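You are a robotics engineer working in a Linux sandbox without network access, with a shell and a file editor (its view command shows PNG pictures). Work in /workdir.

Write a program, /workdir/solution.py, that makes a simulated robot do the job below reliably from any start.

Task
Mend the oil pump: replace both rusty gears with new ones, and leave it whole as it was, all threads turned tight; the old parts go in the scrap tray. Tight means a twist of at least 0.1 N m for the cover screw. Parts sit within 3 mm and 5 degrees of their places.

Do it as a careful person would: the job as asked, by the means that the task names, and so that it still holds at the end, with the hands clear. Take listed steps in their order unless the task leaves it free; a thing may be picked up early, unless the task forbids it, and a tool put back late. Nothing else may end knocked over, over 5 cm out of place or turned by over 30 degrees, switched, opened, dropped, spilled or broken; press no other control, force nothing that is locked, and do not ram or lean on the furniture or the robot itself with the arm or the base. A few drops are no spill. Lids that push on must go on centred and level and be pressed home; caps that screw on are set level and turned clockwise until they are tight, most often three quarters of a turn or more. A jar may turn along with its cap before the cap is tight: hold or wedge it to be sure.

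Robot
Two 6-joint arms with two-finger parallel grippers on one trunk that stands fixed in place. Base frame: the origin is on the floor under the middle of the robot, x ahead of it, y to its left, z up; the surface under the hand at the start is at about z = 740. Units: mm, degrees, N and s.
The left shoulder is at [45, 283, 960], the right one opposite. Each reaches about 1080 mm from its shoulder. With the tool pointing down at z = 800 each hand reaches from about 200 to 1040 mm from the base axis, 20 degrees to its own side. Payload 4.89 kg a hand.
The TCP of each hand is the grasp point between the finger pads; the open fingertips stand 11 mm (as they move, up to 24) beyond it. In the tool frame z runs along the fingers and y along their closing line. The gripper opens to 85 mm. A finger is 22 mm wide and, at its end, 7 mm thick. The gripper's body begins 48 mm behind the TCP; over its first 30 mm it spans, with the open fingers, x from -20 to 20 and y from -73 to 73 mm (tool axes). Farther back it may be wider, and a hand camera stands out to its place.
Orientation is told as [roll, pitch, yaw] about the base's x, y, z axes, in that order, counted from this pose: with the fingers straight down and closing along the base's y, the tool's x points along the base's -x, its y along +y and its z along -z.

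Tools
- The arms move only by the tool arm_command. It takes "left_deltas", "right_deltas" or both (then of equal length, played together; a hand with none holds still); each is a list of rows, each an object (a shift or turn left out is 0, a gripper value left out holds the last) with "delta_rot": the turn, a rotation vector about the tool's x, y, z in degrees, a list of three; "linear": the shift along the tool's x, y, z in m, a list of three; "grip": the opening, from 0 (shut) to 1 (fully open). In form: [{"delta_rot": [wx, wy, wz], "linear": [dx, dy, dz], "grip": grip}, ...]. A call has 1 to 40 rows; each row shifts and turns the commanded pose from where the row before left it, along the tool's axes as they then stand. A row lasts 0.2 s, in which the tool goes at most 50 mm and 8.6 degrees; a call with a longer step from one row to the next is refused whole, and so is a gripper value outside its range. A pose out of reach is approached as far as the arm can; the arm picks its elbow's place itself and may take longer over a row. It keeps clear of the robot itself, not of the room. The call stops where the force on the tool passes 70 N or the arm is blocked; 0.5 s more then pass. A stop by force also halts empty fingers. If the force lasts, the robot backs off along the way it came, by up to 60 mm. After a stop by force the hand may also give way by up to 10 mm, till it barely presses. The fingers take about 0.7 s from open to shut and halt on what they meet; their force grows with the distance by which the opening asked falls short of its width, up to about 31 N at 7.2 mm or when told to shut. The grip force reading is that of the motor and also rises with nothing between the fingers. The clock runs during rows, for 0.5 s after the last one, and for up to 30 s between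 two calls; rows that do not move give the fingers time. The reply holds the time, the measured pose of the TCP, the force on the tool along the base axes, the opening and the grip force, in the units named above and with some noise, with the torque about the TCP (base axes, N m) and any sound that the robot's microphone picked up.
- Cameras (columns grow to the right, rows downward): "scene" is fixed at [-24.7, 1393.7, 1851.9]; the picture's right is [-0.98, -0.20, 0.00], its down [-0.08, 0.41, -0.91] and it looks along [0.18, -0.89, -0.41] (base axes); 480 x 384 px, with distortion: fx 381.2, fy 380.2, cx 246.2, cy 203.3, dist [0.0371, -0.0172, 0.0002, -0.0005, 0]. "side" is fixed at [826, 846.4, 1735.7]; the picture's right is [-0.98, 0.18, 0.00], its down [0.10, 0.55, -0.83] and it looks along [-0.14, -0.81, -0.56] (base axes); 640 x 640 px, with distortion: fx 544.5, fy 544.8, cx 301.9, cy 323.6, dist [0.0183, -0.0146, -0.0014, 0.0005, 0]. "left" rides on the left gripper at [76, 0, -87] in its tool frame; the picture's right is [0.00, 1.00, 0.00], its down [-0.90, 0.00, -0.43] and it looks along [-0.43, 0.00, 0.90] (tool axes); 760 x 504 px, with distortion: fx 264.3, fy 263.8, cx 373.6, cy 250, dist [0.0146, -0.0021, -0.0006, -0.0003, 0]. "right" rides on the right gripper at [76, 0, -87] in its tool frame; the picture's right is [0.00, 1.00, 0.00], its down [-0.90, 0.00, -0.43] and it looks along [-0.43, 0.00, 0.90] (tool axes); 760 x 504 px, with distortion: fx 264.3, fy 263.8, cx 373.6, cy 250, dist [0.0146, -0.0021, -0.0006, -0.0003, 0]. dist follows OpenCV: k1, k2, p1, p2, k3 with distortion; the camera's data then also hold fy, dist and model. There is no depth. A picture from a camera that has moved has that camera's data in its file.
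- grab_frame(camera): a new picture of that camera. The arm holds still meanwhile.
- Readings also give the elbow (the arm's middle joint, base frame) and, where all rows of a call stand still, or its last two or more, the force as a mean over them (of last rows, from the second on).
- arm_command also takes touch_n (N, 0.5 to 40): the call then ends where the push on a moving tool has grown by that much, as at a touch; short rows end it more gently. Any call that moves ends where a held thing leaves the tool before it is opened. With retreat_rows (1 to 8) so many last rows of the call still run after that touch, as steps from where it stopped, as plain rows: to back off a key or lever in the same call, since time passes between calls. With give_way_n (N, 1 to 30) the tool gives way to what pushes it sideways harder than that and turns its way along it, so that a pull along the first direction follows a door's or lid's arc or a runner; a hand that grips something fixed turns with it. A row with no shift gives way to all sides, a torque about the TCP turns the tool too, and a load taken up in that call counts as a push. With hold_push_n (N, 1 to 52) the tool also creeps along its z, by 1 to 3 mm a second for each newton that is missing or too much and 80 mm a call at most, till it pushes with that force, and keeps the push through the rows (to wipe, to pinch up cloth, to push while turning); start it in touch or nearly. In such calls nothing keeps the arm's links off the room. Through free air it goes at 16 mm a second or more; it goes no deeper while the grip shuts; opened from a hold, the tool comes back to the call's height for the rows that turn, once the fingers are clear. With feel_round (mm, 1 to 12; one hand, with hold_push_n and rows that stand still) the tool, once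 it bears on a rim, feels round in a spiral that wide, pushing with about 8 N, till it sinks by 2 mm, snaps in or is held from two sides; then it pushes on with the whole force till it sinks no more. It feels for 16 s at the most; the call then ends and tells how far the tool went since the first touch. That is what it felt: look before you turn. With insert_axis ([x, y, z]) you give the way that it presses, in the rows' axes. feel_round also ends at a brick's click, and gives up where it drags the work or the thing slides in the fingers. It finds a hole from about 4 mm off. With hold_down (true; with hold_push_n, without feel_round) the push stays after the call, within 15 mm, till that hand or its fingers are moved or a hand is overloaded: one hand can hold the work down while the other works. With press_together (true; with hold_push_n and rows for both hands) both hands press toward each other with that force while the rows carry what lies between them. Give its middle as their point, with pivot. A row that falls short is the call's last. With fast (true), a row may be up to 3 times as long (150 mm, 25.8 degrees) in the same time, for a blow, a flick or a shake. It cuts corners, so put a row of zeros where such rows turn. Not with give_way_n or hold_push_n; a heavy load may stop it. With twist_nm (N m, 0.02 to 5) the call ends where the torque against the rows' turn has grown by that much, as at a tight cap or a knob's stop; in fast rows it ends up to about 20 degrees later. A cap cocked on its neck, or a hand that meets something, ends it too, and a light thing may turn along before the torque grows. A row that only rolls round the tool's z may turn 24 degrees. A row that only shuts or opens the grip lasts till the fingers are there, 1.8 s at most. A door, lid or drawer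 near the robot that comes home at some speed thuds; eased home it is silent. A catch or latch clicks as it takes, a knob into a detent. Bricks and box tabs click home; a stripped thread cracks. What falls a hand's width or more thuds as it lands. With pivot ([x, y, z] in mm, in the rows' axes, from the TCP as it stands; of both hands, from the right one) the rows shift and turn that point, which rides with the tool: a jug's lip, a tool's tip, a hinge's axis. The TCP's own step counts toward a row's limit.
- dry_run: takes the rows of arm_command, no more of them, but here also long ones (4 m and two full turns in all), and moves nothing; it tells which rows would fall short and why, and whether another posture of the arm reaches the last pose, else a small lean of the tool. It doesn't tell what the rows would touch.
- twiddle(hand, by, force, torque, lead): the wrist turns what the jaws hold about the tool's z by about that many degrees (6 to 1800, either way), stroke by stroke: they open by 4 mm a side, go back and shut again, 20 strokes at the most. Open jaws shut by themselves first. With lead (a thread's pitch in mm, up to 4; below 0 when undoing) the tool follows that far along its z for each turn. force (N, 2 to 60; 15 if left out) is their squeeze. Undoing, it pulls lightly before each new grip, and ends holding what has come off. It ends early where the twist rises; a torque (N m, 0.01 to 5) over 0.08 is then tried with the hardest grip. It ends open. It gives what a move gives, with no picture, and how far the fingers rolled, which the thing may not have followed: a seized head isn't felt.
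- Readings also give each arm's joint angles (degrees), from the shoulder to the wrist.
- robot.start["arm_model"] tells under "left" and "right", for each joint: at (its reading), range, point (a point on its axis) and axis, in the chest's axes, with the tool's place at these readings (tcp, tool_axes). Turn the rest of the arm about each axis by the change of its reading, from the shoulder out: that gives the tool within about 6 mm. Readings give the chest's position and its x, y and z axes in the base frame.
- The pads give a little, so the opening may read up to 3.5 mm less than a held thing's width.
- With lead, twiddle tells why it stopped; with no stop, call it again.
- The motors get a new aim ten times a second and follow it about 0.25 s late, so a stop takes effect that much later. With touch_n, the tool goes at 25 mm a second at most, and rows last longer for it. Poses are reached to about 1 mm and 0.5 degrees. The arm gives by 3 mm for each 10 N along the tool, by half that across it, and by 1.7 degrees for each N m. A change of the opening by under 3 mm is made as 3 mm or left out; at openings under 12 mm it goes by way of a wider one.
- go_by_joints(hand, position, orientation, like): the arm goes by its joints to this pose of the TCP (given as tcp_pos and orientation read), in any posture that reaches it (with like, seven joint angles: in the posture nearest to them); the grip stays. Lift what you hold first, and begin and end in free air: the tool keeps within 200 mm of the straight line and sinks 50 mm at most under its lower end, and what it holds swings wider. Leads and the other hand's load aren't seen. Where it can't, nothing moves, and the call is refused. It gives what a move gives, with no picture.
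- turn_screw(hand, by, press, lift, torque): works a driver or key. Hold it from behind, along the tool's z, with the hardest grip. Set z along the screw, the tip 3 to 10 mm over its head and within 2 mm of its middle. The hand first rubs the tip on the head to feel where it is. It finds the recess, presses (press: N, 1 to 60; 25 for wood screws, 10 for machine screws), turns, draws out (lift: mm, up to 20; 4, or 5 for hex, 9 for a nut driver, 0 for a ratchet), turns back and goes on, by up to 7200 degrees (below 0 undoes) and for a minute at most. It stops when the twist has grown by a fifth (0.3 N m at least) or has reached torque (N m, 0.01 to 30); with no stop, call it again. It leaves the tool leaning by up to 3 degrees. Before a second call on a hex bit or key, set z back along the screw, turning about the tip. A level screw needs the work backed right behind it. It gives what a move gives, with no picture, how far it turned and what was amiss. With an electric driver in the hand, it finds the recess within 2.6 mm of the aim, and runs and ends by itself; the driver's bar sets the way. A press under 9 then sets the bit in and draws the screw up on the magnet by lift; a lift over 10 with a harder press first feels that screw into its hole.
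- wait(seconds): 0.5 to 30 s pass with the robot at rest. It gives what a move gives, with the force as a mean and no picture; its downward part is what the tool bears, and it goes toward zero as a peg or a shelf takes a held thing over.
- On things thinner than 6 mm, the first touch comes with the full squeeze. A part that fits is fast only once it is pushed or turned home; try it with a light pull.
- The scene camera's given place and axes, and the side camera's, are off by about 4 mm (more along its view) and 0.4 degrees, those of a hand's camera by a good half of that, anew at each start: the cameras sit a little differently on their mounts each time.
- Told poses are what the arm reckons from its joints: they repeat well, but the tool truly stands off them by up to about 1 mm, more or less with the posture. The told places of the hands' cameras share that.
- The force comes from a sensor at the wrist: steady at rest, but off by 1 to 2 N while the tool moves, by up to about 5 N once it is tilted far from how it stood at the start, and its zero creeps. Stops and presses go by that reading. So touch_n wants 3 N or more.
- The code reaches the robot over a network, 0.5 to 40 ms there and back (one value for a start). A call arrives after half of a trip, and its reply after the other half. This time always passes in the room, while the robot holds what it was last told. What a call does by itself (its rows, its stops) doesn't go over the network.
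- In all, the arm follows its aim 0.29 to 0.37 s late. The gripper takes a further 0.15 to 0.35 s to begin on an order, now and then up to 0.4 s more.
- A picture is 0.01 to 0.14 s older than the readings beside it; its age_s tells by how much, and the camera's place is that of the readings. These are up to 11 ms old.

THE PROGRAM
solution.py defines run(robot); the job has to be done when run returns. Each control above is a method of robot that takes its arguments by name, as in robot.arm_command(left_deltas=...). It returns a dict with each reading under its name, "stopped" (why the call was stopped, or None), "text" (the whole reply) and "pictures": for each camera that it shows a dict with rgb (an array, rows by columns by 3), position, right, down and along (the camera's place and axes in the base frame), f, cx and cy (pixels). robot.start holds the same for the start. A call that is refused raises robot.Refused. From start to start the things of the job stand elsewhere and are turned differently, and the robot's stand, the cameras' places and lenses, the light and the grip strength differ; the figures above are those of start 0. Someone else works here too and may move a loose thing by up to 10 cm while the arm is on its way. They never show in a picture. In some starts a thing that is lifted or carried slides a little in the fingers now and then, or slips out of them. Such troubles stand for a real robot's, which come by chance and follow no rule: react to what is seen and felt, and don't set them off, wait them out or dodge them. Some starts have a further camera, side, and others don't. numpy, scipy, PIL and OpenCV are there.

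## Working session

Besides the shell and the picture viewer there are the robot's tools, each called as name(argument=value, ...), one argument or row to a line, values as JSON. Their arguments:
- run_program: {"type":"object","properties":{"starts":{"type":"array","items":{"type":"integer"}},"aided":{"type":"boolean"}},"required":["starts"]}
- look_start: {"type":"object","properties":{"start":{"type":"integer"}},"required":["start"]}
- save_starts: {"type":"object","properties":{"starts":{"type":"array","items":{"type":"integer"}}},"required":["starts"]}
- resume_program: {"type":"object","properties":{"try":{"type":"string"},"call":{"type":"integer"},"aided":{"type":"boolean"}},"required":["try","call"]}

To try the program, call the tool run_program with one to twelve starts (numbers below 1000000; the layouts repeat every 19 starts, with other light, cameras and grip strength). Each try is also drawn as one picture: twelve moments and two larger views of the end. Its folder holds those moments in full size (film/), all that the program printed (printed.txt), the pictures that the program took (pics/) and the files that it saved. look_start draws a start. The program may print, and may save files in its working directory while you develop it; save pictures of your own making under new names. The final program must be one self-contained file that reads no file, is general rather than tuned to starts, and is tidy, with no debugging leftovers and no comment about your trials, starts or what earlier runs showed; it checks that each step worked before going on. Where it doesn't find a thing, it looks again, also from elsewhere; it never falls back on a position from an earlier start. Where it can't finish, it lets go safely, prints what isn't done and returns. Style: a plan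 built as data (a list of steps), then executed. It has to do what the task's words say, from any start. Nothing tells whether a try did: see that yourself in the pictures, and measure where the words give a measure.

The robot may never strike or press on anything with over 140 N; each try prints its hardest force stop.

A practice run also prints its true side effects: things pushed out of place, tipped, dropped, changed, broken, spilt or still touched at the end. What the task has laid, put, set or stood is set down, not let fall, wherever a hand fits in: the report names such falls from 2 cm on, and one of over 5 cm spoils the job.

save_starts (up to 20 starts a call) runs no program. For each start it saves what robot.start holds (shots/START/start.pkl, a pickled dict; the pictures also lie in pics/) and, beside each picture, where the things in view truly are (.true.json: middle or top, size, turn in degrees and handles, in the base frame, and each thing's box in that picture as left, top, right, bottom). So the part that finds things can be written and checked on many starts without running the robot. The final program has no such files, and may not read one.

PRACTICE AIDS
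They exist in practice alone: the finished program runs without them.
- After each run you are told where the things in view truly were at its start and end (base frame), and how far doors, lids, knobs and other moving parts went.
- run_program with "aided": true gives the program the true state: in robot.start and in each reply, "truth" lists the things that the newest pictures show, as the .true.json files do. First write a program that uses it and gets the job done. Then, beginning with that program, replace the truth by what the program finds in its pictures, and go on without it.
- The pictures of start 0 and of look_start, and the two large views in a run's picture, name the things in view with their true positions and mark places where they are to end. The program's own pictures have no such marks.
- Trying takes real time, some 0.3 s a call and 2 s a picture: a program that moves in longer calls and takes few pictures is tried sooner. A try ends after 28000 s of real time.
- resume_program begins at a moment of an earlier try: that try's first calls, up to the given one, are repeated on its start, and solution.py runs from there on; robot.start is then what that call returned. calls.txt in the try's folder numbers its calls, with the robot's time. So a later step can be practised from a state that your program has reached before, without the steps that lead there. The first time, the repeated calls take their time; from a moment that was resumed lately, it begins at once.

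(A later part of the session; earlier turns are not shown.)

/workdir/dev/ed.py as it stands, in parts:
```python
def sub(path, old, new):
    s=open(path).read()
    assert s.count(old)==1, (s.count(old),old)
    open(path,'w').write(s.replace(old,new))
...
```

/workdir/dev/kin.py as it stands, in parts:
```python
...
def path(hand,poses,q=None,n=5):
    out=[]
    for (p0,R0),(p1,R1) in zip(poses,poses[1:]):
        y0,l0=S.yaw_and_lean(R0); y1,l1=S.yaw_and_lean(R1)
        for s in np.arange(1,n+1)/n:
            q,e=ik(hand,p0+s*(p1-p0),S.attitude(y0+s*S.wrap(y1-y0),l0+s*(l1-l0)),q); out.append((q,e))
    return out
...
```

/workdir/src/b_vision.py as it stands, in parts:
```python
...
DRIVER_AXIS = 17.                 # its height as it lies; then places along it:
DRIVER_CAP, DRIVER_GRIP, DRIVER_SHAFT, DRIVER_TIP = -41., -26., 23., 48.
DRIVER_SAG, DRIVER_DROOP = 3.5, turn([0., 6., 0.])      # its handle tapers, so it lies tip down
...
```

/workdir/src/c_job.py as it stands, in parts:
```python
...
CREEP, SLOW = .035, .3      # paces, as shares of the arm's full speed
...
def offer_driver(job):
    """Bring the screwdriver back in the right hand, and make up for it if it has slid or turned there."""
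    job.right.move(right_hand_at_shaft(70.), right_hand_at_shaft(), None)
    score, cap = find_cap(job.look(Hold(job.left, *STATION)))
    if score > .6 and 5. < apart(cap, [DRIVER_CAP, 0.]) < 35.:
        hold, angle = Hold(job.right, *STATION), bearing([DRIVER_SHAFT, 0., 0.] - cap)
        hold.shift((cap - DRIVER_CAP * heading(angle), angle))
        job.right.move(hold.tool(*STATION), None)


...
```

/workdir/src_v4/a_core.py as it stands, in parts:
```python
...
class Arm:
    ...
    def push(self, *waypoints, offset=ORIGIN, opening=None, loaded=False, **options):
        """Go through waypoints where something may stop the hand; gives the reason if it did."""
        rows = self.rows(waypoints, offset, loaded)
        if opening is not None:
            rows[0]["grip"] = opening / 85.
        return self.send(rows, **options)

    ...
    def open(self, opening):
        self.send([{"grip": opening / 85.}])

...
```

```bash
cd /workdir && sed -n 421,900p src/c_job.py; cat dev/build.py; cat dev/ed.py
```

```text
        return self.arm.twist > .2

    def lift_off(self, rise):
        """The way out of the recess: turning a little anticlockwise, so that a free screw stays free."""
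        return self.pose(self.height + rise, self.yaw + (15. if self.way == self.OUT else 3.), .12)

    def leave(self):
        self.arm.move(self.lift_off(8.), offset=self.tip, loaded=True)
        self.job.screws[self.index] = at(self.screw, self.height)


def measure_tip(job):
    """Touch the cover's ridge with the tip for its length, and look at it there."""
    ridge = at(job.pump[0], PUMP_FACE + COVER_RIDGE)
    axes = job.left.lean_to_reach(ridge + 20. * UP, job.tip, job.pump[1] + 90.)
    job.travel(ridge + 14. * UP - axes @ job.tip, axes, height=CLEAR + 20.)
    if job.lower(ridge - 15. * UP - axes @ job.tip, axes, 3.):
        job.tip[2] += (job.left.point(job.tip)[2] - ridge[2]) / -job.left.axes[2, 2]
        job.left.move((ridge + 3. * UP, axes), None, offset=job.tip)
        score, point = find_tip(job.look(), job.left.point(job.tip), 12.)
        if score > .4:
            job.tip = job.left.axes.T @ (point - job.left.place)
            if np.linalg.norm(job.tip[:2]) < 5. and 62. < job.tip[2] < 79.:
                return
    free_left_hand(job)
    raise Trouble("the screwdriver does not sit straight in the hand")


def set_driver_on_screw(job, index, way):
    hold_driver(job, "along")
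    measure_tip(job)
    stroker = Stroker(job, index, way)
    stroker.come()
    return stroker


def undo_screw(job, index):
    stroker = set_driver_on_screw(job, index, Stroker.OUT)
    while not stroker.stalled and (stroker.advance(1) > .35 or stroker.height < FREE - .8):
        if stroker.stroke():        # it binds: a little way in again frees it
            stroker.reverse()
            stroker.stroke()
            stroker.reverse()
    stroker.leave()
    if stroker.height < SEATED + 2.:
        raise Trouble("the screw does not come out")


def start_screw(job, index):
    stroker = set_driver_on_screw(job, index, Stroker.IN)
    while stroker.height > FREE - 1.6 and not stroker.stroke():
        if stroker.stalled:
            raise Trouble("the screw does not take its thread")
    stroker.leave()


def tighten_screw(job, index):
    stroker = set_driver_on_screw(job, index, Stroker.IN)
    while not (stroker.stroke() and stroker.is_tight()):
        if stroker.stalled:
            raise Trouble("the screw does not go in")
    stroker.leave()
    if abs(stroker.height - SEATED) > 1.5:
        raise Trouble("the screw is not home")


# ----------------------------------------------------------------- the cover

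def cover_grasp(job, pose):
    return job.left.grasp(place_of(pose, [-2., 0., 1.5]), pose[1])


def hover_over_cover(job, pose):
    place, axes = cover_grasp(job, pose)
    job.travel(place + 75. * UP, axes, opening=50.)


def cover_seat(job):
    return job.pump[0] + COVER_PLATE * UP, job.pump[1]


def is_seated(job, cover):
    return apart(cover[0], job.pump[0]) < 3. and abs(wrap(cover[1] - job.pump[1])) < 5.


def cover_on_pump(job):
    """The cover's pose if it lies on the pump, in its seat or askew; else None."""
    seat = cover_seat(job)
    hover_over_cover(job, seat)
    score, cover = find_pump(job.look(), at(seat[0], SCREW_TOP), 40.)
    if score < .3 or any(seated_gear(job.view, face) for face in place_of(job.pump, BORES)):
        return None
    return seat if is_seated(job, cover) else (at(cover[0], seat[0][2]), cover[1])


def find_the_cover(job):
    job.cover = job.seek(COVER, find_cover, .4, TABLE + COVER_PLATE,
                         lambda pose: hover_over_cover(job, pose), job.cover)


def lift_cover(job, pose):
    place, axes = cover_grasp(job, pose)
    job.travel(place + 45. * UP, axes, opening=50.)
    job.pick(COVER, (21., 28.), frame(pose), place, axes, slack=22.)
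    if job.left.push((job.left.place + 12. * UP, axes, 1.5 * CREEP), touch_n=8.):
        job.left.open(50.)
        raise Trouble("the cover is stuck", back_to=None if job.cover else "undo screw 1")
    job.lift(30.)


def take_cover_off(job):
    if not (job.left.load or job.right.load):
        pick_up_driver(job)
    free_left_hand(job)
    cover = None if job.left.load else cover_on_pump(job)
    if cover or job.left.load:
        spot = job.free_spot((112., 88.)) + COVER_PLATE * UP, job.pump[1]
        if cover:
            lift_cover(job, cover)
        job.cover = spot
        job.carry_to(*job.hold.level(*spot))
    find_the_cover(job)


def put_cover_on(job):
    seat, angle = cover_seat(job)
    if job.left.load != COVER:
        take_cover_off(job)
        lift_cover(job, job.cover)
    place, axes = job.hold.level(seat, angle)
    job.travel(place + 32. * UP, axes)
    job.hold.shift(fit_outline(job.look(job.hold), COVER_OUTLINE, (ORIGIN, 0.))[0])
    place, axes = job.feel_for_hole([job.hold.level(seat + aside, angle) for aside in ring(1.2, 6)], 27., 8., 4.)
    job.lower(place - 6. * UP, axes, 8.)
    if job.left.place[2] > place[2] + 6.:
        job.put_back()
        raise Trouble("the cover did not go on")
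    job.left.open(50.)
    job.screws[:, 2] = FREE
    cover = cover_on_pump(job)
    if not (cover and is_seated(job, cover)):
        raise Trouble("the cover is not in its seat")


# ----------------------------------------------------------------- the gears

def fish_up(job, name, gear):
    """Take up a fallen gear from above, by whichever two sides the fingers get down to."""
    tips, foot = np.array([0., 0., Arm.FINGER]), gear[0] + (2. - GEAR_RADIUS) * UP
    for yaw, opening in ((0., 56.), (90., 74.), (45., 70.), (-45., 70.)):
        axes = job.left.lean_to_reach(foot, tips, job.pump[1] + 90. + wrap(gear[1] + yaw - job.pump[1] - 90., 180.))
        place = foot - axes @ tips
        job.travel(place + 65. * UP, axes, opening=opening)
        try:
            job.pick(name, (9., 60.), frame(gear), place, axes, slack=22.)
            return job.lift(60.)
        except Trouble as trouble:
            print(f"{name}: {trouble}")
    raise Trouble(f"{name} could not be taken up")


def find_the_tray(job, hover=None):
    def finder(view, centre, radius):
        score, (place, angle) = find_tray(view, centre, radius)
        return score, (place, job.pump[1] + wrap(angle - job.pump[1], 180.))

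    job.tray = job.seek("the scrap tray", finder, .4, TABLE + TRAY_RIM, hover, job.tray)


def count_scrap(job):
    find_the_tray(job)
    step = 1.5
    grid = level_grid(at(job.tray[0], TABLE + TRAY_FLOOR + GEAR_RADIUS), 100., step)
    area = np.sum(job.view.sample(job.view.rust, grid) * in_tray(job.view, job.tray, grid)) * step ** 2
    return round(area / GEAR_AREA)


def find_stray_gear(job, filled):
    """A rusty gear that lies neither in the tray nor in one of the filled bores."""
    def finder(view, centre, radius):
        def usable(grid):
            on_face = view.through(grid, PUMP_FACE)
            aside = [np.linalg.norm(on_face - face, axis=-1) > GEAR_RADIUS + 2. for face in filled]
            return np.all([~in_tray(view, job.tray, grid), local_of(job.pump, grid)[..., 1] < 120.] + aside, 0)

        score, gear = find_rust(view, centre, radius, usable)
        above = view.through(gear[0], PUMP_FACE + GEAR_RADIUS)
        if depth_in(COVER_SHAPE, *local_of(job.pump, above)[:2]) > -3.:
            return find_rust(view, above, 40., usable)
        return score, gear

    return job.seek(OLD_GEAR, finder, .45, TABLE + GEAR_RADIUS, last_seen=job.pump)


def pick_up_old_gear(job, index):
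    """Take a rusty gear out of its bore, or from where it has fallen, unless that is the tray.
    The hold's frame is the one that is to lie level on the tray's floor."""
    faces = place_of(job.pump, BORES)
    place, axes = job.left.grasp(faces[index] + 1.5 * UP, job.pump[1] + 180.)
    job.travel(place + 55. * UP, axes, opening=26.)
    view = job.look()
    if seated_gear(view, faces[index]):
        leaning = turn(job.pump[1] * UP) @ turn([0., 30., 0.])
        job.pick(OLD_GEAR, (9., 14.), (faces[index] - GEAR_FACE * UP - leaning @ [22., 0., 3.], leaning), place, axes)
        job.left.move((place + 25. * UP, axes, .1))
    elif count_scrap(job) <= index:
        fish_up(job, OLD_GEAR, find_stray_gear(job, [face for face in faces if seated_gear(view, face)]))
        job.hold.shift((-GEAR_RADIUS * UP, 90.))


def scrap_gear(job, index):
    def laid(tray):
        return job.hold.level(at(place_of(tray, [0., 31. if index else -31., 0.]), TABLE + TRAY_FLOOR), tray[1])

    def hover(tray):
        place, axes = laid(tray)
        job.travel(place + 60. * UP, axes)

    if not job.left.load:
        pick_up_old_gear(job, index)
    if job.left.load:
        find_the_tray(job, hover)
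        job.set_down(*laid(job.tray))
    if count_scrap(job) <= index:
        raise Trouble("the rusty gear does not lie in the tray")


def stand_gear_up(job):
    """Lay a fallen gear with its stub toward the robot, take it at a slant, roll it upright and set it down."""
    def seek(last_seen):
        return job.seek(NEW_GEAR, find_lying_gear, .6, TABLE + GEAR_RADIUS, last_seen=last_seen)

    front, gear = job.pump[1] - 90., seek(None)
    spot = job.free_spot((84., 84.), behind=-55.)
    fish_up(job, NEW_GEAR, seek(gear))
    job.carry_to(*job.hold.level(spot + GEAR_RADIUS * UP, front))
    gear = seek((spot, front))
    if abs(wrap(gear[1] - front)) > 40.:
        raise Trouble("the gear lies the wrong way round")
    place, axes = job.left.grasp(at(gear[0], TABLE + 2.), gear[1], 50.)
    job.travel(place + 60. * UP, axes, opening=54.)
    job.pick(NEW_GEAR, (30., 39.), frame(gear), place, axes)
    job.lift(60.)
    job.carry_to(*job.hold.tool(spot + (GEAR_FACE - GEAR_TEETH / 2) * UP, axes_from(heading(front), UP)))


def pick_up_new_gear(job):
    def grasp(pose):
        return job.left.grasp(pose[0] + 1.5 * UP, bearing(pose[0] - job.left.shoulder) + 212., 30.)

    def hover(pose):
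        place, axes = grasp(pose)
        job.travel(place + 50. * UP, axes, opening=40.)

    def seek():
        return job.seek(NEW_GEAR, lambda *where: find_new_gear(*where, job.pump), .5, TABLE + GEAR_FACE, hover)

    try:
        gear = seek()
    except Trouble:
        stand_gear_up(job)
        gear = seek()
    job.pick(NEW_GEAR, (9., 14.), frame(gear), *grasp(gear))
    job.lift(50.)


def insert_gear(job, face, angle, twists):
    angle += GEAR_PITCH * np.round((job.pump[1] - 10. - bearing(-job.hold.axes[0]) - angle) / GEAR_PITCH)
    poses = [job.hold.level(face, angle + twist) for twist in twists]
    poses += [job.hold.level(face + aside, angle) for aside in ring(1.3, 6)[1:]]
    job.travel(poses[0][0] + 50. * UP, poses[0][1])
    job.approach(poses[0][0] + 31. * UP, poses[0][1])
    place, axes = job.feel_for_hole(poses, GEAR_TEETH + 6., GEAR_TEETH - 4., 4.)
    job.lower(place - 6. * UP, axes, 10.)
    if job.left.place[2] > place[2] + 5.5:
        raise Trouble("the gear did not go in")
    job.left.open(26.)
    job.left.move((place + 50. * UP, axes), None)


def fit_gear(job, index):
    """The second gear goes in with a gap facing the first one's tooth."""
    if job.left.load == NEW_GEAR:
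        job.put_back()
    face = place_of(job.pump, BORES[index])
    gear = seated_gear(job.look_at(face, 240.), face)
    if not gear:
        pick_up_new_gear(job)
        insert_gear(job, face, job.pump[1] + index * (GEAR_PITCH / 2 - job.teeth), (0., 5., -5.) if index else (0.,))
        gear = seated_gear(job.look(), face)
    if not gear:
        raise Trouble("the gear does not sit in its bore")
    job.teeth = gear[1] - job.pump[1]


def draw_back(job):
    arm = job.left
    arm.move((arm.over(arm.place, arm.axes, CLEAR + 100.), arm.axes))


# ------------------------------------------------------------------ the plan

PLAN = [
    ("find the pump", find_the_pump),
    ("take up the screwdriver", hold_driver, "along"),
    *[(f"undo screw {i + 1}", undo_screw, i) for i in range(3)],
    ("take the cover off", take_cover_off),
    ("find the scrap tray", find_the_tray),
    *[(f"scrap rusty gear {i + 1}", scrap_gear, i) for i in range(2)],
    *[(f"fit new gear {i + 1}", fit_gear, i) for i in range(2)],
    ("put the cover on", put_cover_on),
    *[(f"start screw {i + 1}", start_screw, i) for i in range(3)],
    *[(f"tighten screw {i + 1}", tighten_screw, i) for i in range(3)],
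    ("put the screwdriver back", put_driver_back),
    ("draw the hands back", draw_back),
]
TRIES = 5


def raise_left_hand(job):
    arm = job.left
    arm.push((arm.over(arm.place, arm.axes, CLEAR + 20.), arm.axes, SLOW), None, loaded=True)


def put_part_back(job):
    if job.left.load not in (DRIVER, None):
        job.put_back()


def loosen_hold(job):
    """Have the screwdriver gripped afresh for the next try."""
    if job.left.load == DRIVER and job.driver_way == "across":
        put_driver_back(job)
    free_left_hand(job)


def put_driver_down(job):
    if DRIVER in (job.left.load, job.right.load):
        put_driver_back(job)


AFTER_TROUBLE = [       # each with the try from which on it is done
    (1, "part the hands", part_hands),
    (1, "raise the left hand", raise_left_hand),
    (2, "loosen the hold on the screwdriver", loosen_hold),
    (2, "part the hands", part_hands),
    (TRIES, "put the part back", put_part_back),
    (TRIES, "put the screwdriver down", put_driver_down),
    (TRIES, "draw the hands back", draw_back),
]


def do_step(job, what, action, *arguments):
    """Gives the trouble that ended the step, if any."""
    try:
        action(job, *arguments)
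    except (Trouble, job.robot.Refused) as trouble:
        print(f"{what}: {trouble}")
        return trouble
    return None


def run(robot):
    job, names = Job(robot), [step[0] for step in PLAN]
    number, tries = 0, [0] * len(PLAN)
    while number < len(PLAN):
        trouble = do_step(job, *PLAN[number])
        if trouble is None:
            number += 1
            continue
        tries[number] += 1
        for first_try, *step in AFTER_TROUBLE:
            if tries[number] >= first_try:
                do_step(job, *step)
        if tries[number] == TRIES:
            print("Not done:", ", ".join(names[number:]))
            return
        number = names.index(getattr(trouble, "back_to", None) or names[number])
    print("The pump is mended.")
"""build.py [final] | [from RUN STEP] [to STEP]"""
import sys,glob
src='\n'.join(open(f).read().rstrip('\n')+'\n\n' for f in sorted(glob.glob('/workdir/src/[a-z]_*.py'))).rstrip('\n')+'\n'
a=sys.argv[1:]
if a!=['final']:
    first,state,frm,to=0,'','',''
    if 'from' in a:
        i=a.index('from'); run,frm=a[i+1],a[i+2]
        for l in open(f'/workdir/runs/{run}/states.txt'):
            n,w,s=l.rstrip('\n').split('\t')
            if w==frm or (n==frm and w not in ('part the hands','raise the left hand','loosen the hold on the screwdriver')): first,state,frm=int(n),s,w; break
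        print('resume',run,'call',first)
    if 'to' in a: to=a[a.index('to')+1]
    watch=[w for w in ['find_pump','find_cap','calibrate','find_driver','find_tray','find_cover','find_tip','measure_gear','fit_outline','find_lying_gear','find_rust','count_scrap'] if '\ndef '+w+'(' in src]
    src+=f'\n_FIRST,_STATE,_FROM,_TO,_WATCH={first!r},{state!r},{frm!r},{to!r},{watch!r}\n'+open('/workdir/dev/hook.py').read()
if 'exp' in a: src+='\n'+open(a[a.index('exp')+1]).read()
open('/workdir/solution.py','w').write(src)
compile(src,'solution.py','exec')

import ast,builtins,symtable
g={}; exec(src,g)
def walk(t):
    for x in t.get_symbols():
        if x.is_global() and x.is_referenced() and x.get_name() not in g and not hasattr(builtins,x.get_name()) and x.get_name()!='_spy': print('UNDEFINED',x.get_name(),'in',t.get_name())
        if t.get_type()=='function' and x.is_local() and x.is_assigned() and not x.is_referenced() and x.get_name()[0]!='_' and not any(x.get_name() in [y.get_name() for y in c.get_symbols()] for c in t.get_children()): print('unused',x.get_name(),'in',t.get_name())
    for c in t.get_children(): walk(c)
walk(symtable.symtable(src,'s','exec'))
T=ast.parse(src); attrs={n.attr for n in ast.walk(T) if isinstance(n,ast.Attribute) and isinstance(n.ctx,ast.Store)}|{n.name for n in ast.walk(T) if isinstance(n,ast.FunctionDef)}|set(dir(g['Arm']))|set(dir(g['Stroker']))
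for n in ast.walk(T):
    if isinstance(n,ast.Attribute) and n.attr not in attrs and ast.unparse(n.value).split('.')[-1] in ('job','self','left','right','arm','stroker','hold','view'): print('ATTR?',ast.unparse(n),n.lineno)
names=[n.id for n in ast.walk(T) if isinstance(n,ast.Name) and isinstance(n.ctx,ast.Load)]+[n.attr for n in ast.walk(T) if isinstance(n,ast.Attribute)]
for n in ast.walk(T):
    if isinstance(n,ast.FunctionDef) and n.name not in names and n.name[0]!='_' and n.name not in('run','note'): print('never used',n.name)
for k in g:
    if k.isupper() and k not in names: print('never used',k)
def sub(path, old, new):
    s=open(path).read()
    assert s.count(old)==1, (s.count(old),old)
    open(path,'w').write(s.replace(old,new))
def between(path, a, b, new):
    s=open(path).read(); assert s.count(a)==1,(s.count(a),a); i=s.index(a); j=s.index(b,i+1)
    open(path,'w').write(s[:i]+new+s[j:])
A,B,C='/workdir/src/a_core.py','/workdir/src/b_vision.py','/workdir/src/c_job.py'
```

```bash
cd /workdir && cp -r src src_v5 && cat > /tmp/e.py <<'EOF'
import sys; sys.path.insert(0,'/workdir/dev')
from ed import *
sub(C,"if score > .6 and 5. < apart","if score > .45 and 5. < apart")
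sub(B,"DRIVER_SHAFT, DRIVER_TIP = -41., -26.","DRIVER_SHAFT, DRIVER_TIP = -40., -26.")
sub(C,"""touch_n=8.):
        job.left.open(50.)
""","""touch_n=8.):
        job.left.push((*job.came_from, 1.5 * CREEP), touch_n=15.)
        job.left.open(50.)
""")
EOF
python3 /tmp/e.py && python3 dev/build.py && cat dev/hook.py | head -120
```

```text
UNDEFINED x in top
UNDEFINED i in top
unused reach in calibrate
unused heads in misses
unused on_face in usable

# ---- development harness
import json as _json, pickle as _pickle, time as _time, base64 as _b64, traceback as _tb, sys as _sys
np.set_printoptions(precision=2, suppress=True, linewidth=200)
class _Spy:
    def __init__(s, robot):
        s._r, s.start, s.Refused, s.n, s.log, s.step = robot, robot.start, robot.Refused, _FIRST, open('log.jsonl', 'w'), ''
    def __getattr__(s, name):
        f = getattr(s._r, name)
        def call(**kw):
            s.n += 1
            r = f(**kw)
            fr = _sys._getframe(1); chain = []
            while fr and fr.f_code.co_name not in ('do_step', '_do', 'run'):
                chain.append('%s:%d' % (fr.f_code.co_name, fr.f_lineno)); fr = fr.f_back
            d = {k: v for k, v in r.items() if k not in ('pictures', 'text', 'truth') and not k.startswith('chest')}
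            d['truth'] = [(t['name'], t['centre'], t['yaw'], t['tilt']) for t in r.get('truth', []) if 'centre' in t and 'yaw' in t and any(w in t['name'] for w in ('gear', 'cover', 'driver', 'tray', 'block'))]
            d.update(n=s.n, call=name, step=s.step, where=chain[::-1], text=[l for l in r.get('text', '').split('\n') if not l.startswith(('left', 'right', 'chest', 't:'))])
            s.log.write(_json.dumps(d, default=lambda o: np.asarray(o).tolist()) + '\n'); s.log.flush()
            return r
        return call
def _state(job):
    d = {k: v for k, v in job.__dict__.items() if k not in ('robot', 'arms', 'left', 'right', 'view')}
    d = {k: (('Hold', v.__dict__) if isinstance(v, Hold) else v) for k, v in d.items()}
    d['_arms'] = [(a.taken, a.least) for a in (job.left, job.right)]
    return _b64.b64encode(_pickle.dumps(d)).decode()
_do = do_step
def do_step(job, what, *rest):
    job.robot.step = what; n0 = job.robot.n
    open('states.txt', 'a').write('%d\t%s\t%s\n' % (n0, what, _state(job)))
    bad = _do(job, what, *rest)
    if bad: print('   at call %d t %.0f' % (job.robot.n, job.arms.reading['t'])); note('TROUBLE', what, str(bad))
    return bad
def note(*a):
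    open('notes.txt', 'a').write('%d ' % _spy.n + ' '.join(('%.2f' % x if isinstance(x, float) else str(x)) for x in a) + '\n')
def _wrap(name):
    f = globals()[name]
    def g(*a, **k):
        r = f(*a, **k); note(name, *(r if isinstance(r, tuple) else (r,))); return r
    globals()[name] = g
for _n in _WATCH: _wrap(_n)
_feel = Stroker.feel
def _f(s):
    _feel(s); note('feel z', s.height, 'screw', s.screw[:2], 'tip', s.tip, 'F', s.arm.force, 'twist', s.arm.twist, 'w', s.arm.width, (s.job.arms.reading['stopped'] or '')[:30])
Stroker.feel = _f
_run, _init = run, Job.__init__
def _i(s, robot):
    _init(s, robot)
    if _STATE:
        for k, v in _pickle.loads(_b64.b64decode(_STATE)).items():
            if isinstance(v, tuple) and isinstance(v[0], str) and v[0] == 'Hold':
                h = Hold.__new__(Hold); h.__dict__.update(v[1]); v = h
            setattr(s, k, v)
        (s.left.taken, s.left.least), (s.right.taken, s.right.least) = s.__dict__.pop('_arms')
Job.__init__ = _i
def run(robot):
    global _spy
    _spy = _Spy(robot); t0 = _time.time()
    names = [p[0] for p in PLAN]
    PLAN[:] = PLAN[:names.index(_TO) + 1 if _TO else None]
    def once(i):
        step = PLAN[i]
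        def skip(job, *a): PLAN[i] = step
        return (step[0], skip)
    for i in range(names.index(_FROM) if _FROM else 0): PLAN[i] = once(i)
    try: _run(_spy)
    except Exception: _tb.print_exc(file=_sys.stdout)
    print('calls %d real %.0f s' % (_spy.n, _time.time() - t0))
```

run_program(
  starts=[500,501,502,503,504,505,506,507,508,509,510,511],
  aided=true,
)

```text
start 500: the program ran to its end; ended at 1061 s after 391 calls; force stops 0; side effects: none; picture: runs/042_start500/film.png
truly, at the start (base frame, mm): new gear middle [1036.0, 99.0, 768.0], turned -174.0 degrees; new gear middle [712.0, 86.0, 768.0], turned -16.0 degrees; pump cover middle [725.0, -38.0, 810.0], turned -135.0 degrees; cover screw middle [738.0, 7.0, 800.0], turned -135.0 degrees; cover screw middle [770.0, -26.0, 800.0], turned -135.0 degrees; cover screw middle [697.0, -66.0, 800.0], turned -135.0 degrees; scrap tray top [552.0, -132.0, 744.0], turned -127.0 degrees; scrap tray middle [552.0, -132.0, 755.0], turned -127.0 degrees; stubby screwdriver middle [802.0, 181.0, 756.0], turned -133.0 degrees; screw block middle [832.0, 125.0, 747.0], turned -138.0 degrees; leaflet middle [908.0, -142.0, 873.0], turned -136.0 degrees
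truly, at the end (base frame, mm): new gear middle [718.0, -46.0, 784.0], turned -154.0 degrees; new gear middle [739.0, -24.0, 784.0], turned 9.0 degrees; pump cover middle [726.0, -38.0, 810.0], turned -135.0 degrees; cover screw middle [738.0, 7.0, 800.0], turned -1.0 degrees; cover screw middle [770.0, -26.0, 800.0], turned 87.0 degrees; cover screw middle [697.0, -66.0, 800.0], turned 89.0 degrees; rusty gear middle [523.0, -104.0, 761.0], turned 151.0 degrees; rusty gear middle [585.0, -146.0, 761.0], turned -42.0 degrees; scrap tray top [552.0, -132.0, 744.0], turned -127.0 degrees; stubby screwdriver middle [804.0, 181.0, 756.0], turned -134.0 degrees; screw block middle [832.0, 125.0, 747.0], turned -138.0 degrees; gear block middle [869.0, 44.0, 755.0], turned -148.0 degrees; precombustion cup middle [940.0, 333.0, 749.0], turned -75.0 degrees; scrap tray middle [552.0, -132.0, 755.0], turned -127.0 degrees; precombustion cup middle [995.0, 373.0, 749.0], turned -155.0 degrees; leaflet middle [908.0, -142.0, 873.0], turned -136.0 degrees
The pump is mended.
calls 391 real 2125 s

start 501: the program ran to its end; ended at 1092 s after 414 calls; force stops 0; side effects: none; picture: runs/042_start501/film.png
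truly, at the start (base frame, mm): new gear middle [668.0, 114.0, 768.0], turned -10.0 degrees; new gear middle [596.0, -24.0, 768.0], turned -27.0 degrees; pump cover middle [725.0, -38.0, 810.0], turned -135.0 degrees; cover screw middle [738.0, 7.0, 800.0], turned -135.0 degrees; cover screw middle [770.0, -26.0, 800.0], turned -135.0 degrees; cover screw middle [697.0, -66.0, 800.0], turned -135.0 degrees; scrap tray top [561.0, -148.0, 744.0], turned -123.0 degrees; leaflet middle [850.0, -213.0, 873.0], turned -133.0 degrees; scrap tray middle [561.0, -148.0, 755.0], turned -123.0 degrees; stubby screwdriver middle [761.0, 168.0, 756.0], turned -118.0 degrees; screw block middle [830.0, 118.0, 747.0], turned -135.0 degrees
truly, at the end (base frame, mm): new gear middle [718.0, -46.0, 784.0], turned 27.0 degrees; new gear middle [739.0, -24.0, 784.0], turned 9.0 degrees; pump cover middle [726.0, -38.0, 810.0], turned -135.0 degrees; cover screw middle [738.0, 7.0, 800.0], turned 106.0 degrees; cover screw middle [770.0, -26.0, 800.0], turned 97.0 degrees; cover screw middle [697.0, -66.0, 800.0], turned 109.0 degrees; rusty gear middle [532.0, -122.0, 761.0], turned 154.0 degrees; rusty gear middle [592.0, -158.0, 761.0], turned -33.0 degrees; scrap tray top [561.0, -148.0, 744.0], turned -123.0 degrees; stubby screwdriver middle [763.0, 169.0, 756.0], turned -120.0 degrees; screw block middle [830.0, 118.0, 747.0], turned -135.0 degrees; gear block middle [903.0, 73.0, 755.0], turned -143.0 degrees; scrap tray middle [561.0, -148.0, 755.0], turned -123.0 degrees; leaflet middle [850.0, -213.0, 873.0], turned -133.0 degrees; precombustion cup middle [940.0, 333.0, 749.0], turned -75.0 degrees; precombustion cup middle [995.0, 373.0, 749.0], turned -155.0 degrees
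fit new gear 1: the gear did not go in
   at call 211 t 587
The pump is mended.
calls 414 real 2150 s

start 502: the program ran to its end; ended at 1073 s after 412 calls; force stops 0; side effects: none; picture: runs/042_start502/film.png
truly, at the start (base frame, mm): new gear middle [729.0, 151.0, 768.0], turned 74.0 degrees; new gear middle [676.0, 122.0, 768.0], turned -141.0 degrees; pump cover middle [796.0, 33.0, 810.0], turned -135.0 degrees; cover screw middle [768.0, 4.0, 800.0], turned -135.0 degrees; scrap tray top [617.0, -78.0, 744.0], turned -149.0 degrees; scrap tray middle [617.0, -78.0, 755.0], turned -149.0 degrees; stubby screwdriver middle [819.0, 247.0, 756.0], turned -113.0 degrees
truly, at the end (base frame, mm): new gear middle [810.0, 46.0, 784.0], turned 81.0 degrees; new gear middle [788.0, 25.0, 784.0], turned -117.0 degrees; pump cover middle [796.0, 33.0, 810.0], turned -135.0 degrees; cover screw middle [808.0, 77.0, 800.0], turned 28.0 degrees; cover screw middle [841.0, 45.0, 800.0], turned 90.0 degrees; cover screw middle [768.0, 4.0, 800.0], turned 87.0 degrees; rusty gear middle [605.0, -43.0, 761.0], turned 122.0 degrees; rusty gear middle [642.0, -102.0, 761.0], turned -58.0 degrees; scrap tray top [617.0, -78.0, 744.0], turned -149.0 degrees; stubby screwdriver middle [823.0, 248.0, 756.0], turned -115.0 degrees; screw block middle [887.0, 187.0, 747.0], turned -135.0 degrees; gear block middle [978.0, 152.0, 755.0], turned -136.0 degrees; scrap tray middle [617.0, -78.0, 755.0], turned -149.0 degrees; precombustion cup middle [1011.0, 404.0, 749.0], turned -75.0 degrees; leaflet middle [975.0, -93.0, 873.0], turned -137.0 degrees; precombustion cup middle [1065.0, 443.0, 749.0], turned -155.0 degrees
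start screw 3: the screwdriver does not sit straight in the hand
   at call 282 t 725
The pump is mended.
calls 412 real 2227 s

start 503: the program ran to its end; ended at 1015 s after 385 calls; force stops 0; side effects: none; picture: runs/042_start503/film.png
truly, at the start (base frame, mm): new gear middle [736.0, 95.0, 768.0], turned 102.0 degrees; new gear middle [678.0, 27.0, 768.0], turned 3.0 degrees; pump cover middle [796.0, -38.0, 810.0], turned -135.0 degrees; cover screw middle [768.0, -66.0, 800.0], turned -135.0 degrees; scrap tray top [611.0, -134.0, 744.0], turned -124.0 degrees; scrap tray middle [611.0, -134.0, 755.0], turned -124.0 degrees; stubby screwdriver middle [891.0, 188.0, 756.0], turned -133.0 degrees; screw block middle [887.0, 100.0, 747.0], turned -139.0 degrees; leaflet middle [906.0, -200.0, 873.0], turned -135.0 degrees; gear block middle [965.0, 67.0, 755.0], turned -130.0 degrees
truly, at the end (base frame, mm): new gear middle [788.0, -46.0, 784.0], turned 27.0 degrees; pump cover middle [796.0, -38.0, 810.0], turned -136.0 degrees; cover screw middle [808.0, 6.0, 800.0], turned 89.0 degrees; cover screw middle [841.0, -26.0, 800.0], turned 88.0 degrees; cover screw middle [768.0, -66.0, 800.0], turned 84.0 degrees; rusty gear middle [585.0, -108.0, 761.0], turned 150.0 degrees; rusty gear middle [644.0, -144.0, 761.0], turned -39.0 degrees; scrap tray top [611.0, -134.0, 744.0], turned -124.0 degrees; stubby screwdriver middle [894.0, 186.0, 756.0], turned -135.0 degrees; screw block middle [887.0, 100.0, 747.0], turned -139.0 degrees; gear block middle [965.0, 67.0, 755.0], turned -130.0 degrees; precombustion cup middle [1011.0, 333.0, 749.0], turned -75.0 degrees; leaflet middle [906.0, -200.0, 873.0], turned -135.0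 degrees; precombustion cup middle [1065.0, 372.0, 749.0], turned -155.0 degrees; scrap tray middle [611.0, -134.0, 755.0], turned -124.0 degrees; precombustion cup middle [1101.0, 425.0, 749.0], turned -100.0 degrees
The pump is mended.
calls 385 real 2208 s

start 504: the program ran to its end; ended at 981 s after 377 calls; force stops 0; side effects: none; picture: runs/042_start504/film.png
truly, at the start (base frame, mm): new gear middle [974.0, 139.0, 768.0], turned 20.0 degrees; new gear middle [699.0, 85.0, 768.0], turned 6.0 degrees; pump cover middle [725.0, -38.0, 810.0], turned -135.0 degrees; cover screw middle [738.0, 7.0, 800.0], turned -135.0 degrees; cover screw middle [770.0, -26.0, 800.0], turned -135.0 degrees; cover screw middle [697.0, -66.0, 800.0], turned -135.0 degrees; scrap tray top [548.0, -155.0, 744.0], turned -112.0 degrees; stubby screwdriver middle [791.0, 211.0, 756.0], turned -121.0 degrees; leaflet middle [860.0, -192.0, 873.0], turned -132.0 degrees; screw block middle [823.0, 107.0, 747.0], turned -131.0 degrees; scrap tray middle [548.0, -155.0, 755.0], turned -112.0 degrees; gear block middle [891.0, 64.0, 755.0], turned -135.0 degrees
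truly, at the end (base frame, mm): new gear middle [718.0, -46.0, 784.0], turned 28.0 degrees; new gear middle [739.0, -25.0, 784.0], turned 45.0 degrees; pump cover middle [726.0, -38.0, 810.0], turned -134.0 degrees; cover screw middle [738.0, 7.0, 800.0], turned 74.0 degrees; cover screw middle [770.0, -26.0, 800.0], turned 95.0 degrees; cover screw middle [697.0, -66.0, 800.0], turned 91.0 degrees; rusty gear middle [523.0, -137.0, 762.0], turned -113.0 degrees; rusty gear middle [580.0, -163.0, 761.0], turned -25.0 degrees; scrap tray top [548.0, -155.0, 744.0], turned -112.0 degrees; stubby screwdriver middle [794.0, 210.0, 756.0], turned -122.0 degrees; screw block middle [823.0, 107.0, 747.0], turned -131.0 degrees; precombustion cup middle [940.0, 333.0, 749.0], turned -75.0 degrees; gear block middle [891.0, 64.0, 755.0], turned -135.0 degrees; scrap tray middle [548.0, -155.0, 755.0], turned -112.0 degrees; leaflet middle [860.0, -192.0, 873.0], turned -132.0 degrees; precombustion cup middle [995.0, 373.0, 749.0], turned -155.0 degrees
The pump is mended.
calls 377 real 2099 s

start 505: the program ran to its end; ended at 1281 s after 533 calls; force stops 0; side effects: none; picture: runs/042_start505/film.png
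truly, at the start (base frame, mm): new gear middle [719.0, 66.0, 768.0], turned -166.0 degrees; new gear middle [1043.0, 87.0, 768.0], turned -140.0 degrees; pump cover middle [761.0, -74.0, 810.0], turned -135.0 degrees; cover screw middle [773.0, -29.0, 800.0], turned -135.0 degrees; cover screw middle [805.0, -62.0, 800.0], turned -135.0 degrees; cover screw middle [733.0, -102.0, 800.0], turned -135.0 degrees; scrap tray top [574.0, -191.0, 744.0], turned -161.0 degrees; scrap tray middle [574.0, -191.0, 755.0], turned -161.0 degrees; leaflet middle [911.0, -205.0, 873.0], turned -132.0 degrees; stubby screwdriver middle [863.0, 177.0, 756.0], turned -115.0 degrees; screw block middle [864.0, 68.0, 747.0], turned -139.0 degrees
truly, at the end (base frame, mm): new gear middle [753.0, -81.0, 784.0], turned -8.0 degrees; new gear middle [775.0, -60.0, 784.0], turned -135.0 degrees; pump cover middle [761.0, -73.0, 810.0], turned -135.0 degrees; cover screw middle [773.0, -29.0, 800.0], turned -17.0 degrees; cover screw middle [805.0, -62.0, 800.0], turned 72.0 degrees; cover screw middle [733.0, -102.0, 800.0], turned 68.0 degrees; rusty gear middle [568.0, -156.0, 761.0], turned 111.0 degrees; rusty gear middle [588.0, -219.0, 761.0], turned -75.0 degrees; scrap tray top [574.0, -191.0, 744.0], turned -161.0 degrees; stubby screwdriver middle [866.0, 176.0, 756.0], turned -117.0 degrees; screw block middle [864.0, 68.0, 747.0], turned -139.0 degrees; precombustion cup middle [975.0, 298.0, 749.0], turned -75.0 degrees; gear block middle [911.0, 20.0, 755.0], turned -135.0 degrees; scrap tray middle [574.0, -191.0, 755.0], turned -161.0 degrees; precombustion cup middle [1030.0, 337.0, 749.0], turned -155.0 degrees; leaflet middle [911.0, -205.0, 873.0], turned -132.0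 degrees
fit new gear 1: a new gear slipped out of the left hand
   at call 188 t 533
fit new gear 2: a new gear was not found
   at call 314 t 748
The pump is mended.
calls 533 real 2509 s

start 506: the program ran to its end; ended at 971 s after 360 calls; force stops 0; side effects: none; picture: runs/042_start506/film.png
truly, at the start (base frame, mm): new gear middle [729.0, 101.0, 768.0], turned 25.0 degrees; new gear middle [623.0, 17.0, 768.0], turned 117.0 degrees; pump cover middle [725.0, -38.0, 810.0], turned -135.0 degrees; cover screw middle [738.0, 7.0, 800.0], turned -135.0 degrees; cover screw middle [770.0, -26.0, 800.0], turned -135.0 degrees; cover screw middle [697.0, -66.0, 800.0], turned -135.0 degrees; scrap tray top [561.0, -93.0, 744.0], turned -164.0 degrees; leaflet middle [826.0, -224.0, 873.0], turned -133.0 degrees; scrap tray middle [561.0, -93.0, 755.0], turned -164.0 degrees; stubby screwdriver middle [792.0, 208.0, 756.0], turned -96.0 degrees; screw block middle [821.0, 104.0, 747.0], turned -140.0 degrees
truly, at the end (base frame, mm): new gear middle [739.0, -25.0, 784.0], turned 45.0 degrees; new gear middle [717.0, -46.0, 784.0], turned 171.0 degrees; pump cover middle [725.0, -38.0, 810.0], turned -135.0 degrees; cover screw middle [738.0, 7.0, 800.0], turned 74.0 degrees; cover screw middle [770.0, -26.0, 800.0], turned 95.0 degrees; cover screw middle [697.0, -66.0, 800.0], turned 90.0 degrees; rusty gear middle [556.0, -56.0, 761.0], turned 111.0 degrees; rusty gear middle [571.0, -133.0, 761.0], turned -89.0 degrees; scrap tray top [561.0, -93.0, 744.0], turned -164.0 degrees; stubby screwdriver middle [795.0, 207.0, 756.0], turned -98.0 degrees; screw block middle [821.0, 104.0, 747.0], turned -140.0 degrees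; leaflet middle [826.0, -224.0, 873.0], turned -133.0 degrees; precombustion cup middle [940.0, 333.0, 749.0], turned -75.0 degrees; gear block middle [920.0, 91.0, 755.0], turned -139.0 degrees; precombustion cup middle [995.0, 373.0, 749.0], turned -155.0 degrees; scrap tray middle [561.0, -93.0, 755.0], turned -164.0 degrees
The pump is mended.
calls 360 real 2078 s

start 507: the program ran to its end; ended at 1035 s after 374 calls; force stops 0; side effects: none; picture: runs/042_start507/film.png
truly, at the start (base frame, mm): new gear middle [1012.0, 200.0, 768.0], turned 13.0 degrees; new gear middle [741.0, 24.0, 768.0], turned 135.0 degrees; pump cover middle [796.0, -38.0, 810.0], turned -135.0 degrees; cover screw middle [808.0, 6.0, 800.0], turned -135.0 degrees; cover screw middle [841.0, -26.0, 800.0], turned -135.0 degrees; cover screw middle [768.0, -66.0, 800.0], turned -135.0 degrees; scrap tray top [642.0, -77.0, 744.0], turned -150.0 degrees; stubby screwdriver middle [843.0, 197.0, 756.0], turned -106.0 degrees; screw block middle [903.0, 96.0, 747.0], turned -138.0 degrees; scrap tray middle [642.0, -77.0, 755.0], turned -150.0 degrees; precombustion cup middle [1011.0, 333.0, 749.0], turned -75.0 degrees; leaflet middle [880.0, -254.0, 873.0], turned -137.0 degrees
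truly, at the end (base frame, mm): new gear middle [788.0, -46.0, 784.0], turned 29.0 degrees; new gear middle [810.0, -24.0, 784.0], turned 150.0 degrees; pump cover middle [796.0, -38.0, 810.0], turned -135.0 degrees; cover screw middle [808.0, 6.0, 800.0], turned 76.0 degrees; cover screw middle [841.0, -26.0, 800.0], turned -91.0 degrees; cover screw middle [768.0, -66.0, 800.0], turned 86.0 degrees; rusty gear middle [630.0, -48.0, 762.0], turned -147.0 degrees; rusty gear middle [666.0, -100.0, 761.0], turned -61.0 degrees; scrap tray top [642.0, -77.0, 744.0], turned -150.0 degrees; stubby screwdriver middle [846.0, 196.0, 756.0], turned -107.0 degrees; leaflet middle [880.0, -254.0, 873.0], turned -137.0 degrees; screw block middle [903.0, 96.0, 747.0], turned -138.0 degrees; precombustion cup middle [1011.0, 333.0, 749.0], turned -75.0 degrees; gear block middle [1024.0, 30.0, 755.0], turned -122.0 degrees; scrap tray middle [642.0, -77.0, 755.0], turned -150.0 degrees; precombustion cup middle [1065.0, 372.0, 749.0], turned -155.0 degrees
The pump is mended.
calls 374 real 2215 s

start 508: the program ran to its end; ended at 1043 s after 391 calls; force stops 0; side effects: none; picture: runs/042_start508/film.png
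truly, at the start (base frame, mm): new gear middle [886.0, 16.0, 768.0], turned 109.0 degrees; new gear middle [1024.0, 296.0, 768.0], turned 132.0 degrees; pump cover middle [796.0, 33.0, 810.0], turned -135.0 degrees; cover screw middle [808.0, 77.0, 800.0], turned -135.0 degrees; cover screw middle [768.0, 4.0, 800.0], turned -135.0 degrees; scrap tray top [651.0, -36.0, 744.0], turned -148.0 degrees; stubby screwdriver middle [753.0, 152.0, 756.0], turned -162.0 degrees; scrap tray middle [651.0, -36.0, 755.0], turned -148.0 degrees; screw block middle [899.0, 215.0, 747.0], turned -146.0 degrees
truly, at the end (base frame, mm): new gear middle [810.0, 46.0, 784.0], turned 153.0 degrees; new gear middle [788.0, 25.0, 784.0], turned 134.0 degrees; pump cover middle [797.0, 33.0, 810.0], turned -134.0 degrees; cover screw middle [808.0, 77.0, 800.0], turned 81.0 degrees; cover screw middle [841.0, 45.0, 800.0], turned -85.0 degrees; cover screw middle [768.0, 4.0, 800.0], turned 75.0 degrees; rusty gear middle [640.0, -7.0, 762.0], turned -153.0 degrees; rusty gear middle [674.0, -52.0, 761.0], turned 116.0 degrees; scrap tray top [651.0, -36.0, 744.0], turned -148.0 degrees; stubby screwdriver middle [755.0, 150.0, 756.0], turned -163.0 degrees; screw block middle [899.0, 215.0, 747.0], turned -146.0 degrees; gear block middle [961.0, 111.0, 755.0], turned -146.0 degrees; scrap tray middle [651.0, -36.0, 755.0], turned -148.0 degrees; leaflet middle [948.0, -123.0, 873.0], turned -136.0 degrees; precombustion cup middle [1011.0, 404.0, 749.0], turned -75.0 degrees
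The pump is mended.
calls 391 real 2203 s

start 509: the program ran to its end; ended at 1003 s after 379 calls; force stops 0; side effects: none; picture: runs/042_start509/film.png
truly, at the start (base frame, mm): new gear middle [789.0, 145.0, 768.0], turned -141.0 degrees; new gear middle [743.0, 78.0, 768.0], turned 14.0 degrees; pump cover middle [796.0, 33.0, 810.0], turned -135.0 degrees; cover screw middle [808.0, 77.0, 800.0], turned -135.0 degrees; cover screw middle [841.0, 45.0, 800.0], turned -135.0 degrees; scrap tray top [640.0, -98.0, 744.0], turned -128.0 degrees; scrap tray middle [640.0, -98.0, 755.0], turned -128.0 degrees
truly, at the end (base frame, mm): new gear middle [810.0, 46.0, 784.0], turned -133.0 degrees; new gear middle [788.0, 24.0, 784.0], turned 61.0 degrees; pump cover middle [796.0, 32.0, 810.0], turned -135.0 degrees; cover screw middle [808.0, 77.0, 800.0], turned 81.0 degrees; cover screw middle [841.0, 45.0, 800.0], turned -101.0 degrees; cover screw middle [768.0, 4.0, 800.0], turned -15.0 degrees; rusty gear middle [603.0, -65.0, 761.0], turned 151.0 degrees; rusty gear middle [671.0, -112.0, 761.0], turned -40.0 degrees; scrap tray top [640.0, -98.0, 744.0], turned -128.0 degrees; stubby screwdriver middle [844.0, 278.0, 756.0], turned -119.0 degrees; screw block middle [912.0, 205.0, 747.0], turned -131.0 degrees; scrap tray middle [640.0, -98.0, 755.0], turned -128.0 degrees; precombustion cup middle [1011.0, 404.0, 749.0], turned -75.0 degrees; gear block middle [954.0, 124.0, 755.0], turned -135.0 degrees; leaflet middle [940.0, -96.0, 873.0], turned -133.0 degrees
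The pump is mended.
calls 379 real 2199 s

start 510: the program ran to its end; ended at 973 s after 365 calls; force stops 0; side effects: none; picture: runs/042_start510/film.png
truly, at the start (base frame, mm): new gear middle [912.0, 52.0, 768.0], turned 24.0 degrees; new gear middle [772.0, 151.0, 768.0], turned -136.0 degrees; pump cover middle [796.0, 33.0, 810.0], turned -135.0 degrees; cover screw middle [808.0, 77.0, 800.0], turned -135.0 degrees; cover screw middle [841.0, 45.0, 800.0], turned -135.0 degrees; cover screw middle [768.0, 4.0, 800.0], turned -135.0 degrees; scrap tray top [695.0, -86.0, 744.0], turned -133.0 degrees; scrap tray middle [695.0, -86.0, 755.0], turned -133.0 degrees; stubby screwdriver middle [873.0, 276.0, 756.0], turned -153.0 degrees; leaflet middle [939.0, -128.0, 873.0], turned -136.0 degrees; screw block middle [933.0, 223.0, 747.0], turned -131.0 degrees
truly, at the end (base frame, mm): new gear middle [788.0, 25.0, 784.0], turned 63.0 degrees; new gear middle [810.0, 47.0, 784.0], turned -99.0 degrees; pump cover middle [797.0, 33.0, 810.0], turned -134.0 degrees; cover screw middle [808.0, 77.0, 800.0], turned 13.0 degrees; cover screw middle [841.0, 45.0, 800.0], turned 80.0 degrees; cover screw middle [768.0, 4.0, 800.0], turned 75.0 degrees; rusty gear middle [676.0, -62.0, 762.0], turned -130.0 degrees; rusty gear middle [727.0, -101.0, 761.0], turned -53.0 degrees; scrap tray top [695.0, -86.0, 744.0], turned -133.0 degrees; stubby screwdriver middle [876.0, 274.0, 756.0], turned -154.0 degrees; screw block middle [933.0, 223.0, 747.0], turned -131.0 degrees; precombustion cup middle [1011.0, 404.0, 749.0], turned -75.0 degrees; gear block middle [985.0, 133.0, 755.0], turned -129.0 degrees; scrap tray middle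 [695.0, -86.0, 755.0], turned -133.0 degrees; leaflet middle [939.0, -128.0, 873.0], turned -136.0 degrees; precombustion cup middle [1065.0, 443.0, 749.0], turned -155.0 degrees
The pump is mended.
calls 365 real 2132 s

start 511: the program ran to its end; ended at 1023 s after 375 calls; force stops 0; side effects: none; picture: runs/042_start511/film.png
truly, at the start (base frame, mm): new gear middle [756.0, 63.0, 768.0], turned 125.0 degrees; new gear middle [829.0, 136.0, 768.0], turned -124.0 degrees; pump cover middle [867.0, 33.0, 810.0], turned -135.0 degrees; cover screw middle [879.0, 77.0, 800.0], turned -135.0 degrees; cover screw middle [911.0, 45.0, 800.0], turned -135.0 degrees; cover screw middle [839.0, 4.0, 800.0], turned -135.0 degrees; scrap tray top [684.0, -20.0, 744.0], turned -142.0 degrees; pin drawer middle [582.0, -624.0, 779.0], slid to 0.0 (shut 0.0, open 326.0); rod heater timer middle [941.0, -694.0, 1050.0], turned to 0.0 degrees (shut 0.0, open 90.0); scrap tray middle [684.0, -20.0, 755.0], turned -142.0 degrees
truly, at the end (base frame, mm): new gear middle [859.0, 24.0, 784.0], turned 172.0 degrees; new gear middle [881.0, 46.0, 784.0], turned -99.0 degrees; pump cover middle [867.0, 32.0, 810.0], turned -135.0 degrees; cover screw middle [879.0, 77.0, 800.0], turned 95.0 degrees; cover screw middle [911.0, 45.0, 800.0], turned -177.0 degrees; cover screw middle [839.0, 4.0, 800.0], turned 91.0 degrees; rusty gear middle [672.0, 11.0, 762.0], turned -139.0 degrees; rusty gear middle [710.0, -38.0, 761.0], turned -54.0 degrees; scrap tray top [684.0, -20.0, 744.0], turned -142.0 degrees; stubby screwdriver middle [916.0, 276.0, 756.0], turned -131.0 degrees; screw block middle [945.0, 196.0, 747.0], turned -133.0 degrees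; precombustion cup middle [1081.0, 404.0, 749.0], turned -75.0 degrees; gear block middle [1041.0, 136.0, 755.0], turned -141.0 degrees; precombustion cup middle [1136.0, 443.0, 749.0], turned -155.0 degrees; scrap tray middle [684.0, -20.0, 755.0], turned -142.0 degrees; precombustion cup middle [1172.0, 495.0, 749.0], turned -100.0 degrees
truly, parts that move: pin drawer slides from 0 (shut) to 326 (open) mm: 0 at the start, 0 to 0 on the way, 0 at the end; rod heater timer turns from 0 (shut) to 90 (open) degrees: 0 at the start, 0 to 0 on the way, 0 at the end
The pump is mended.
calls 375 real 2108 s
```

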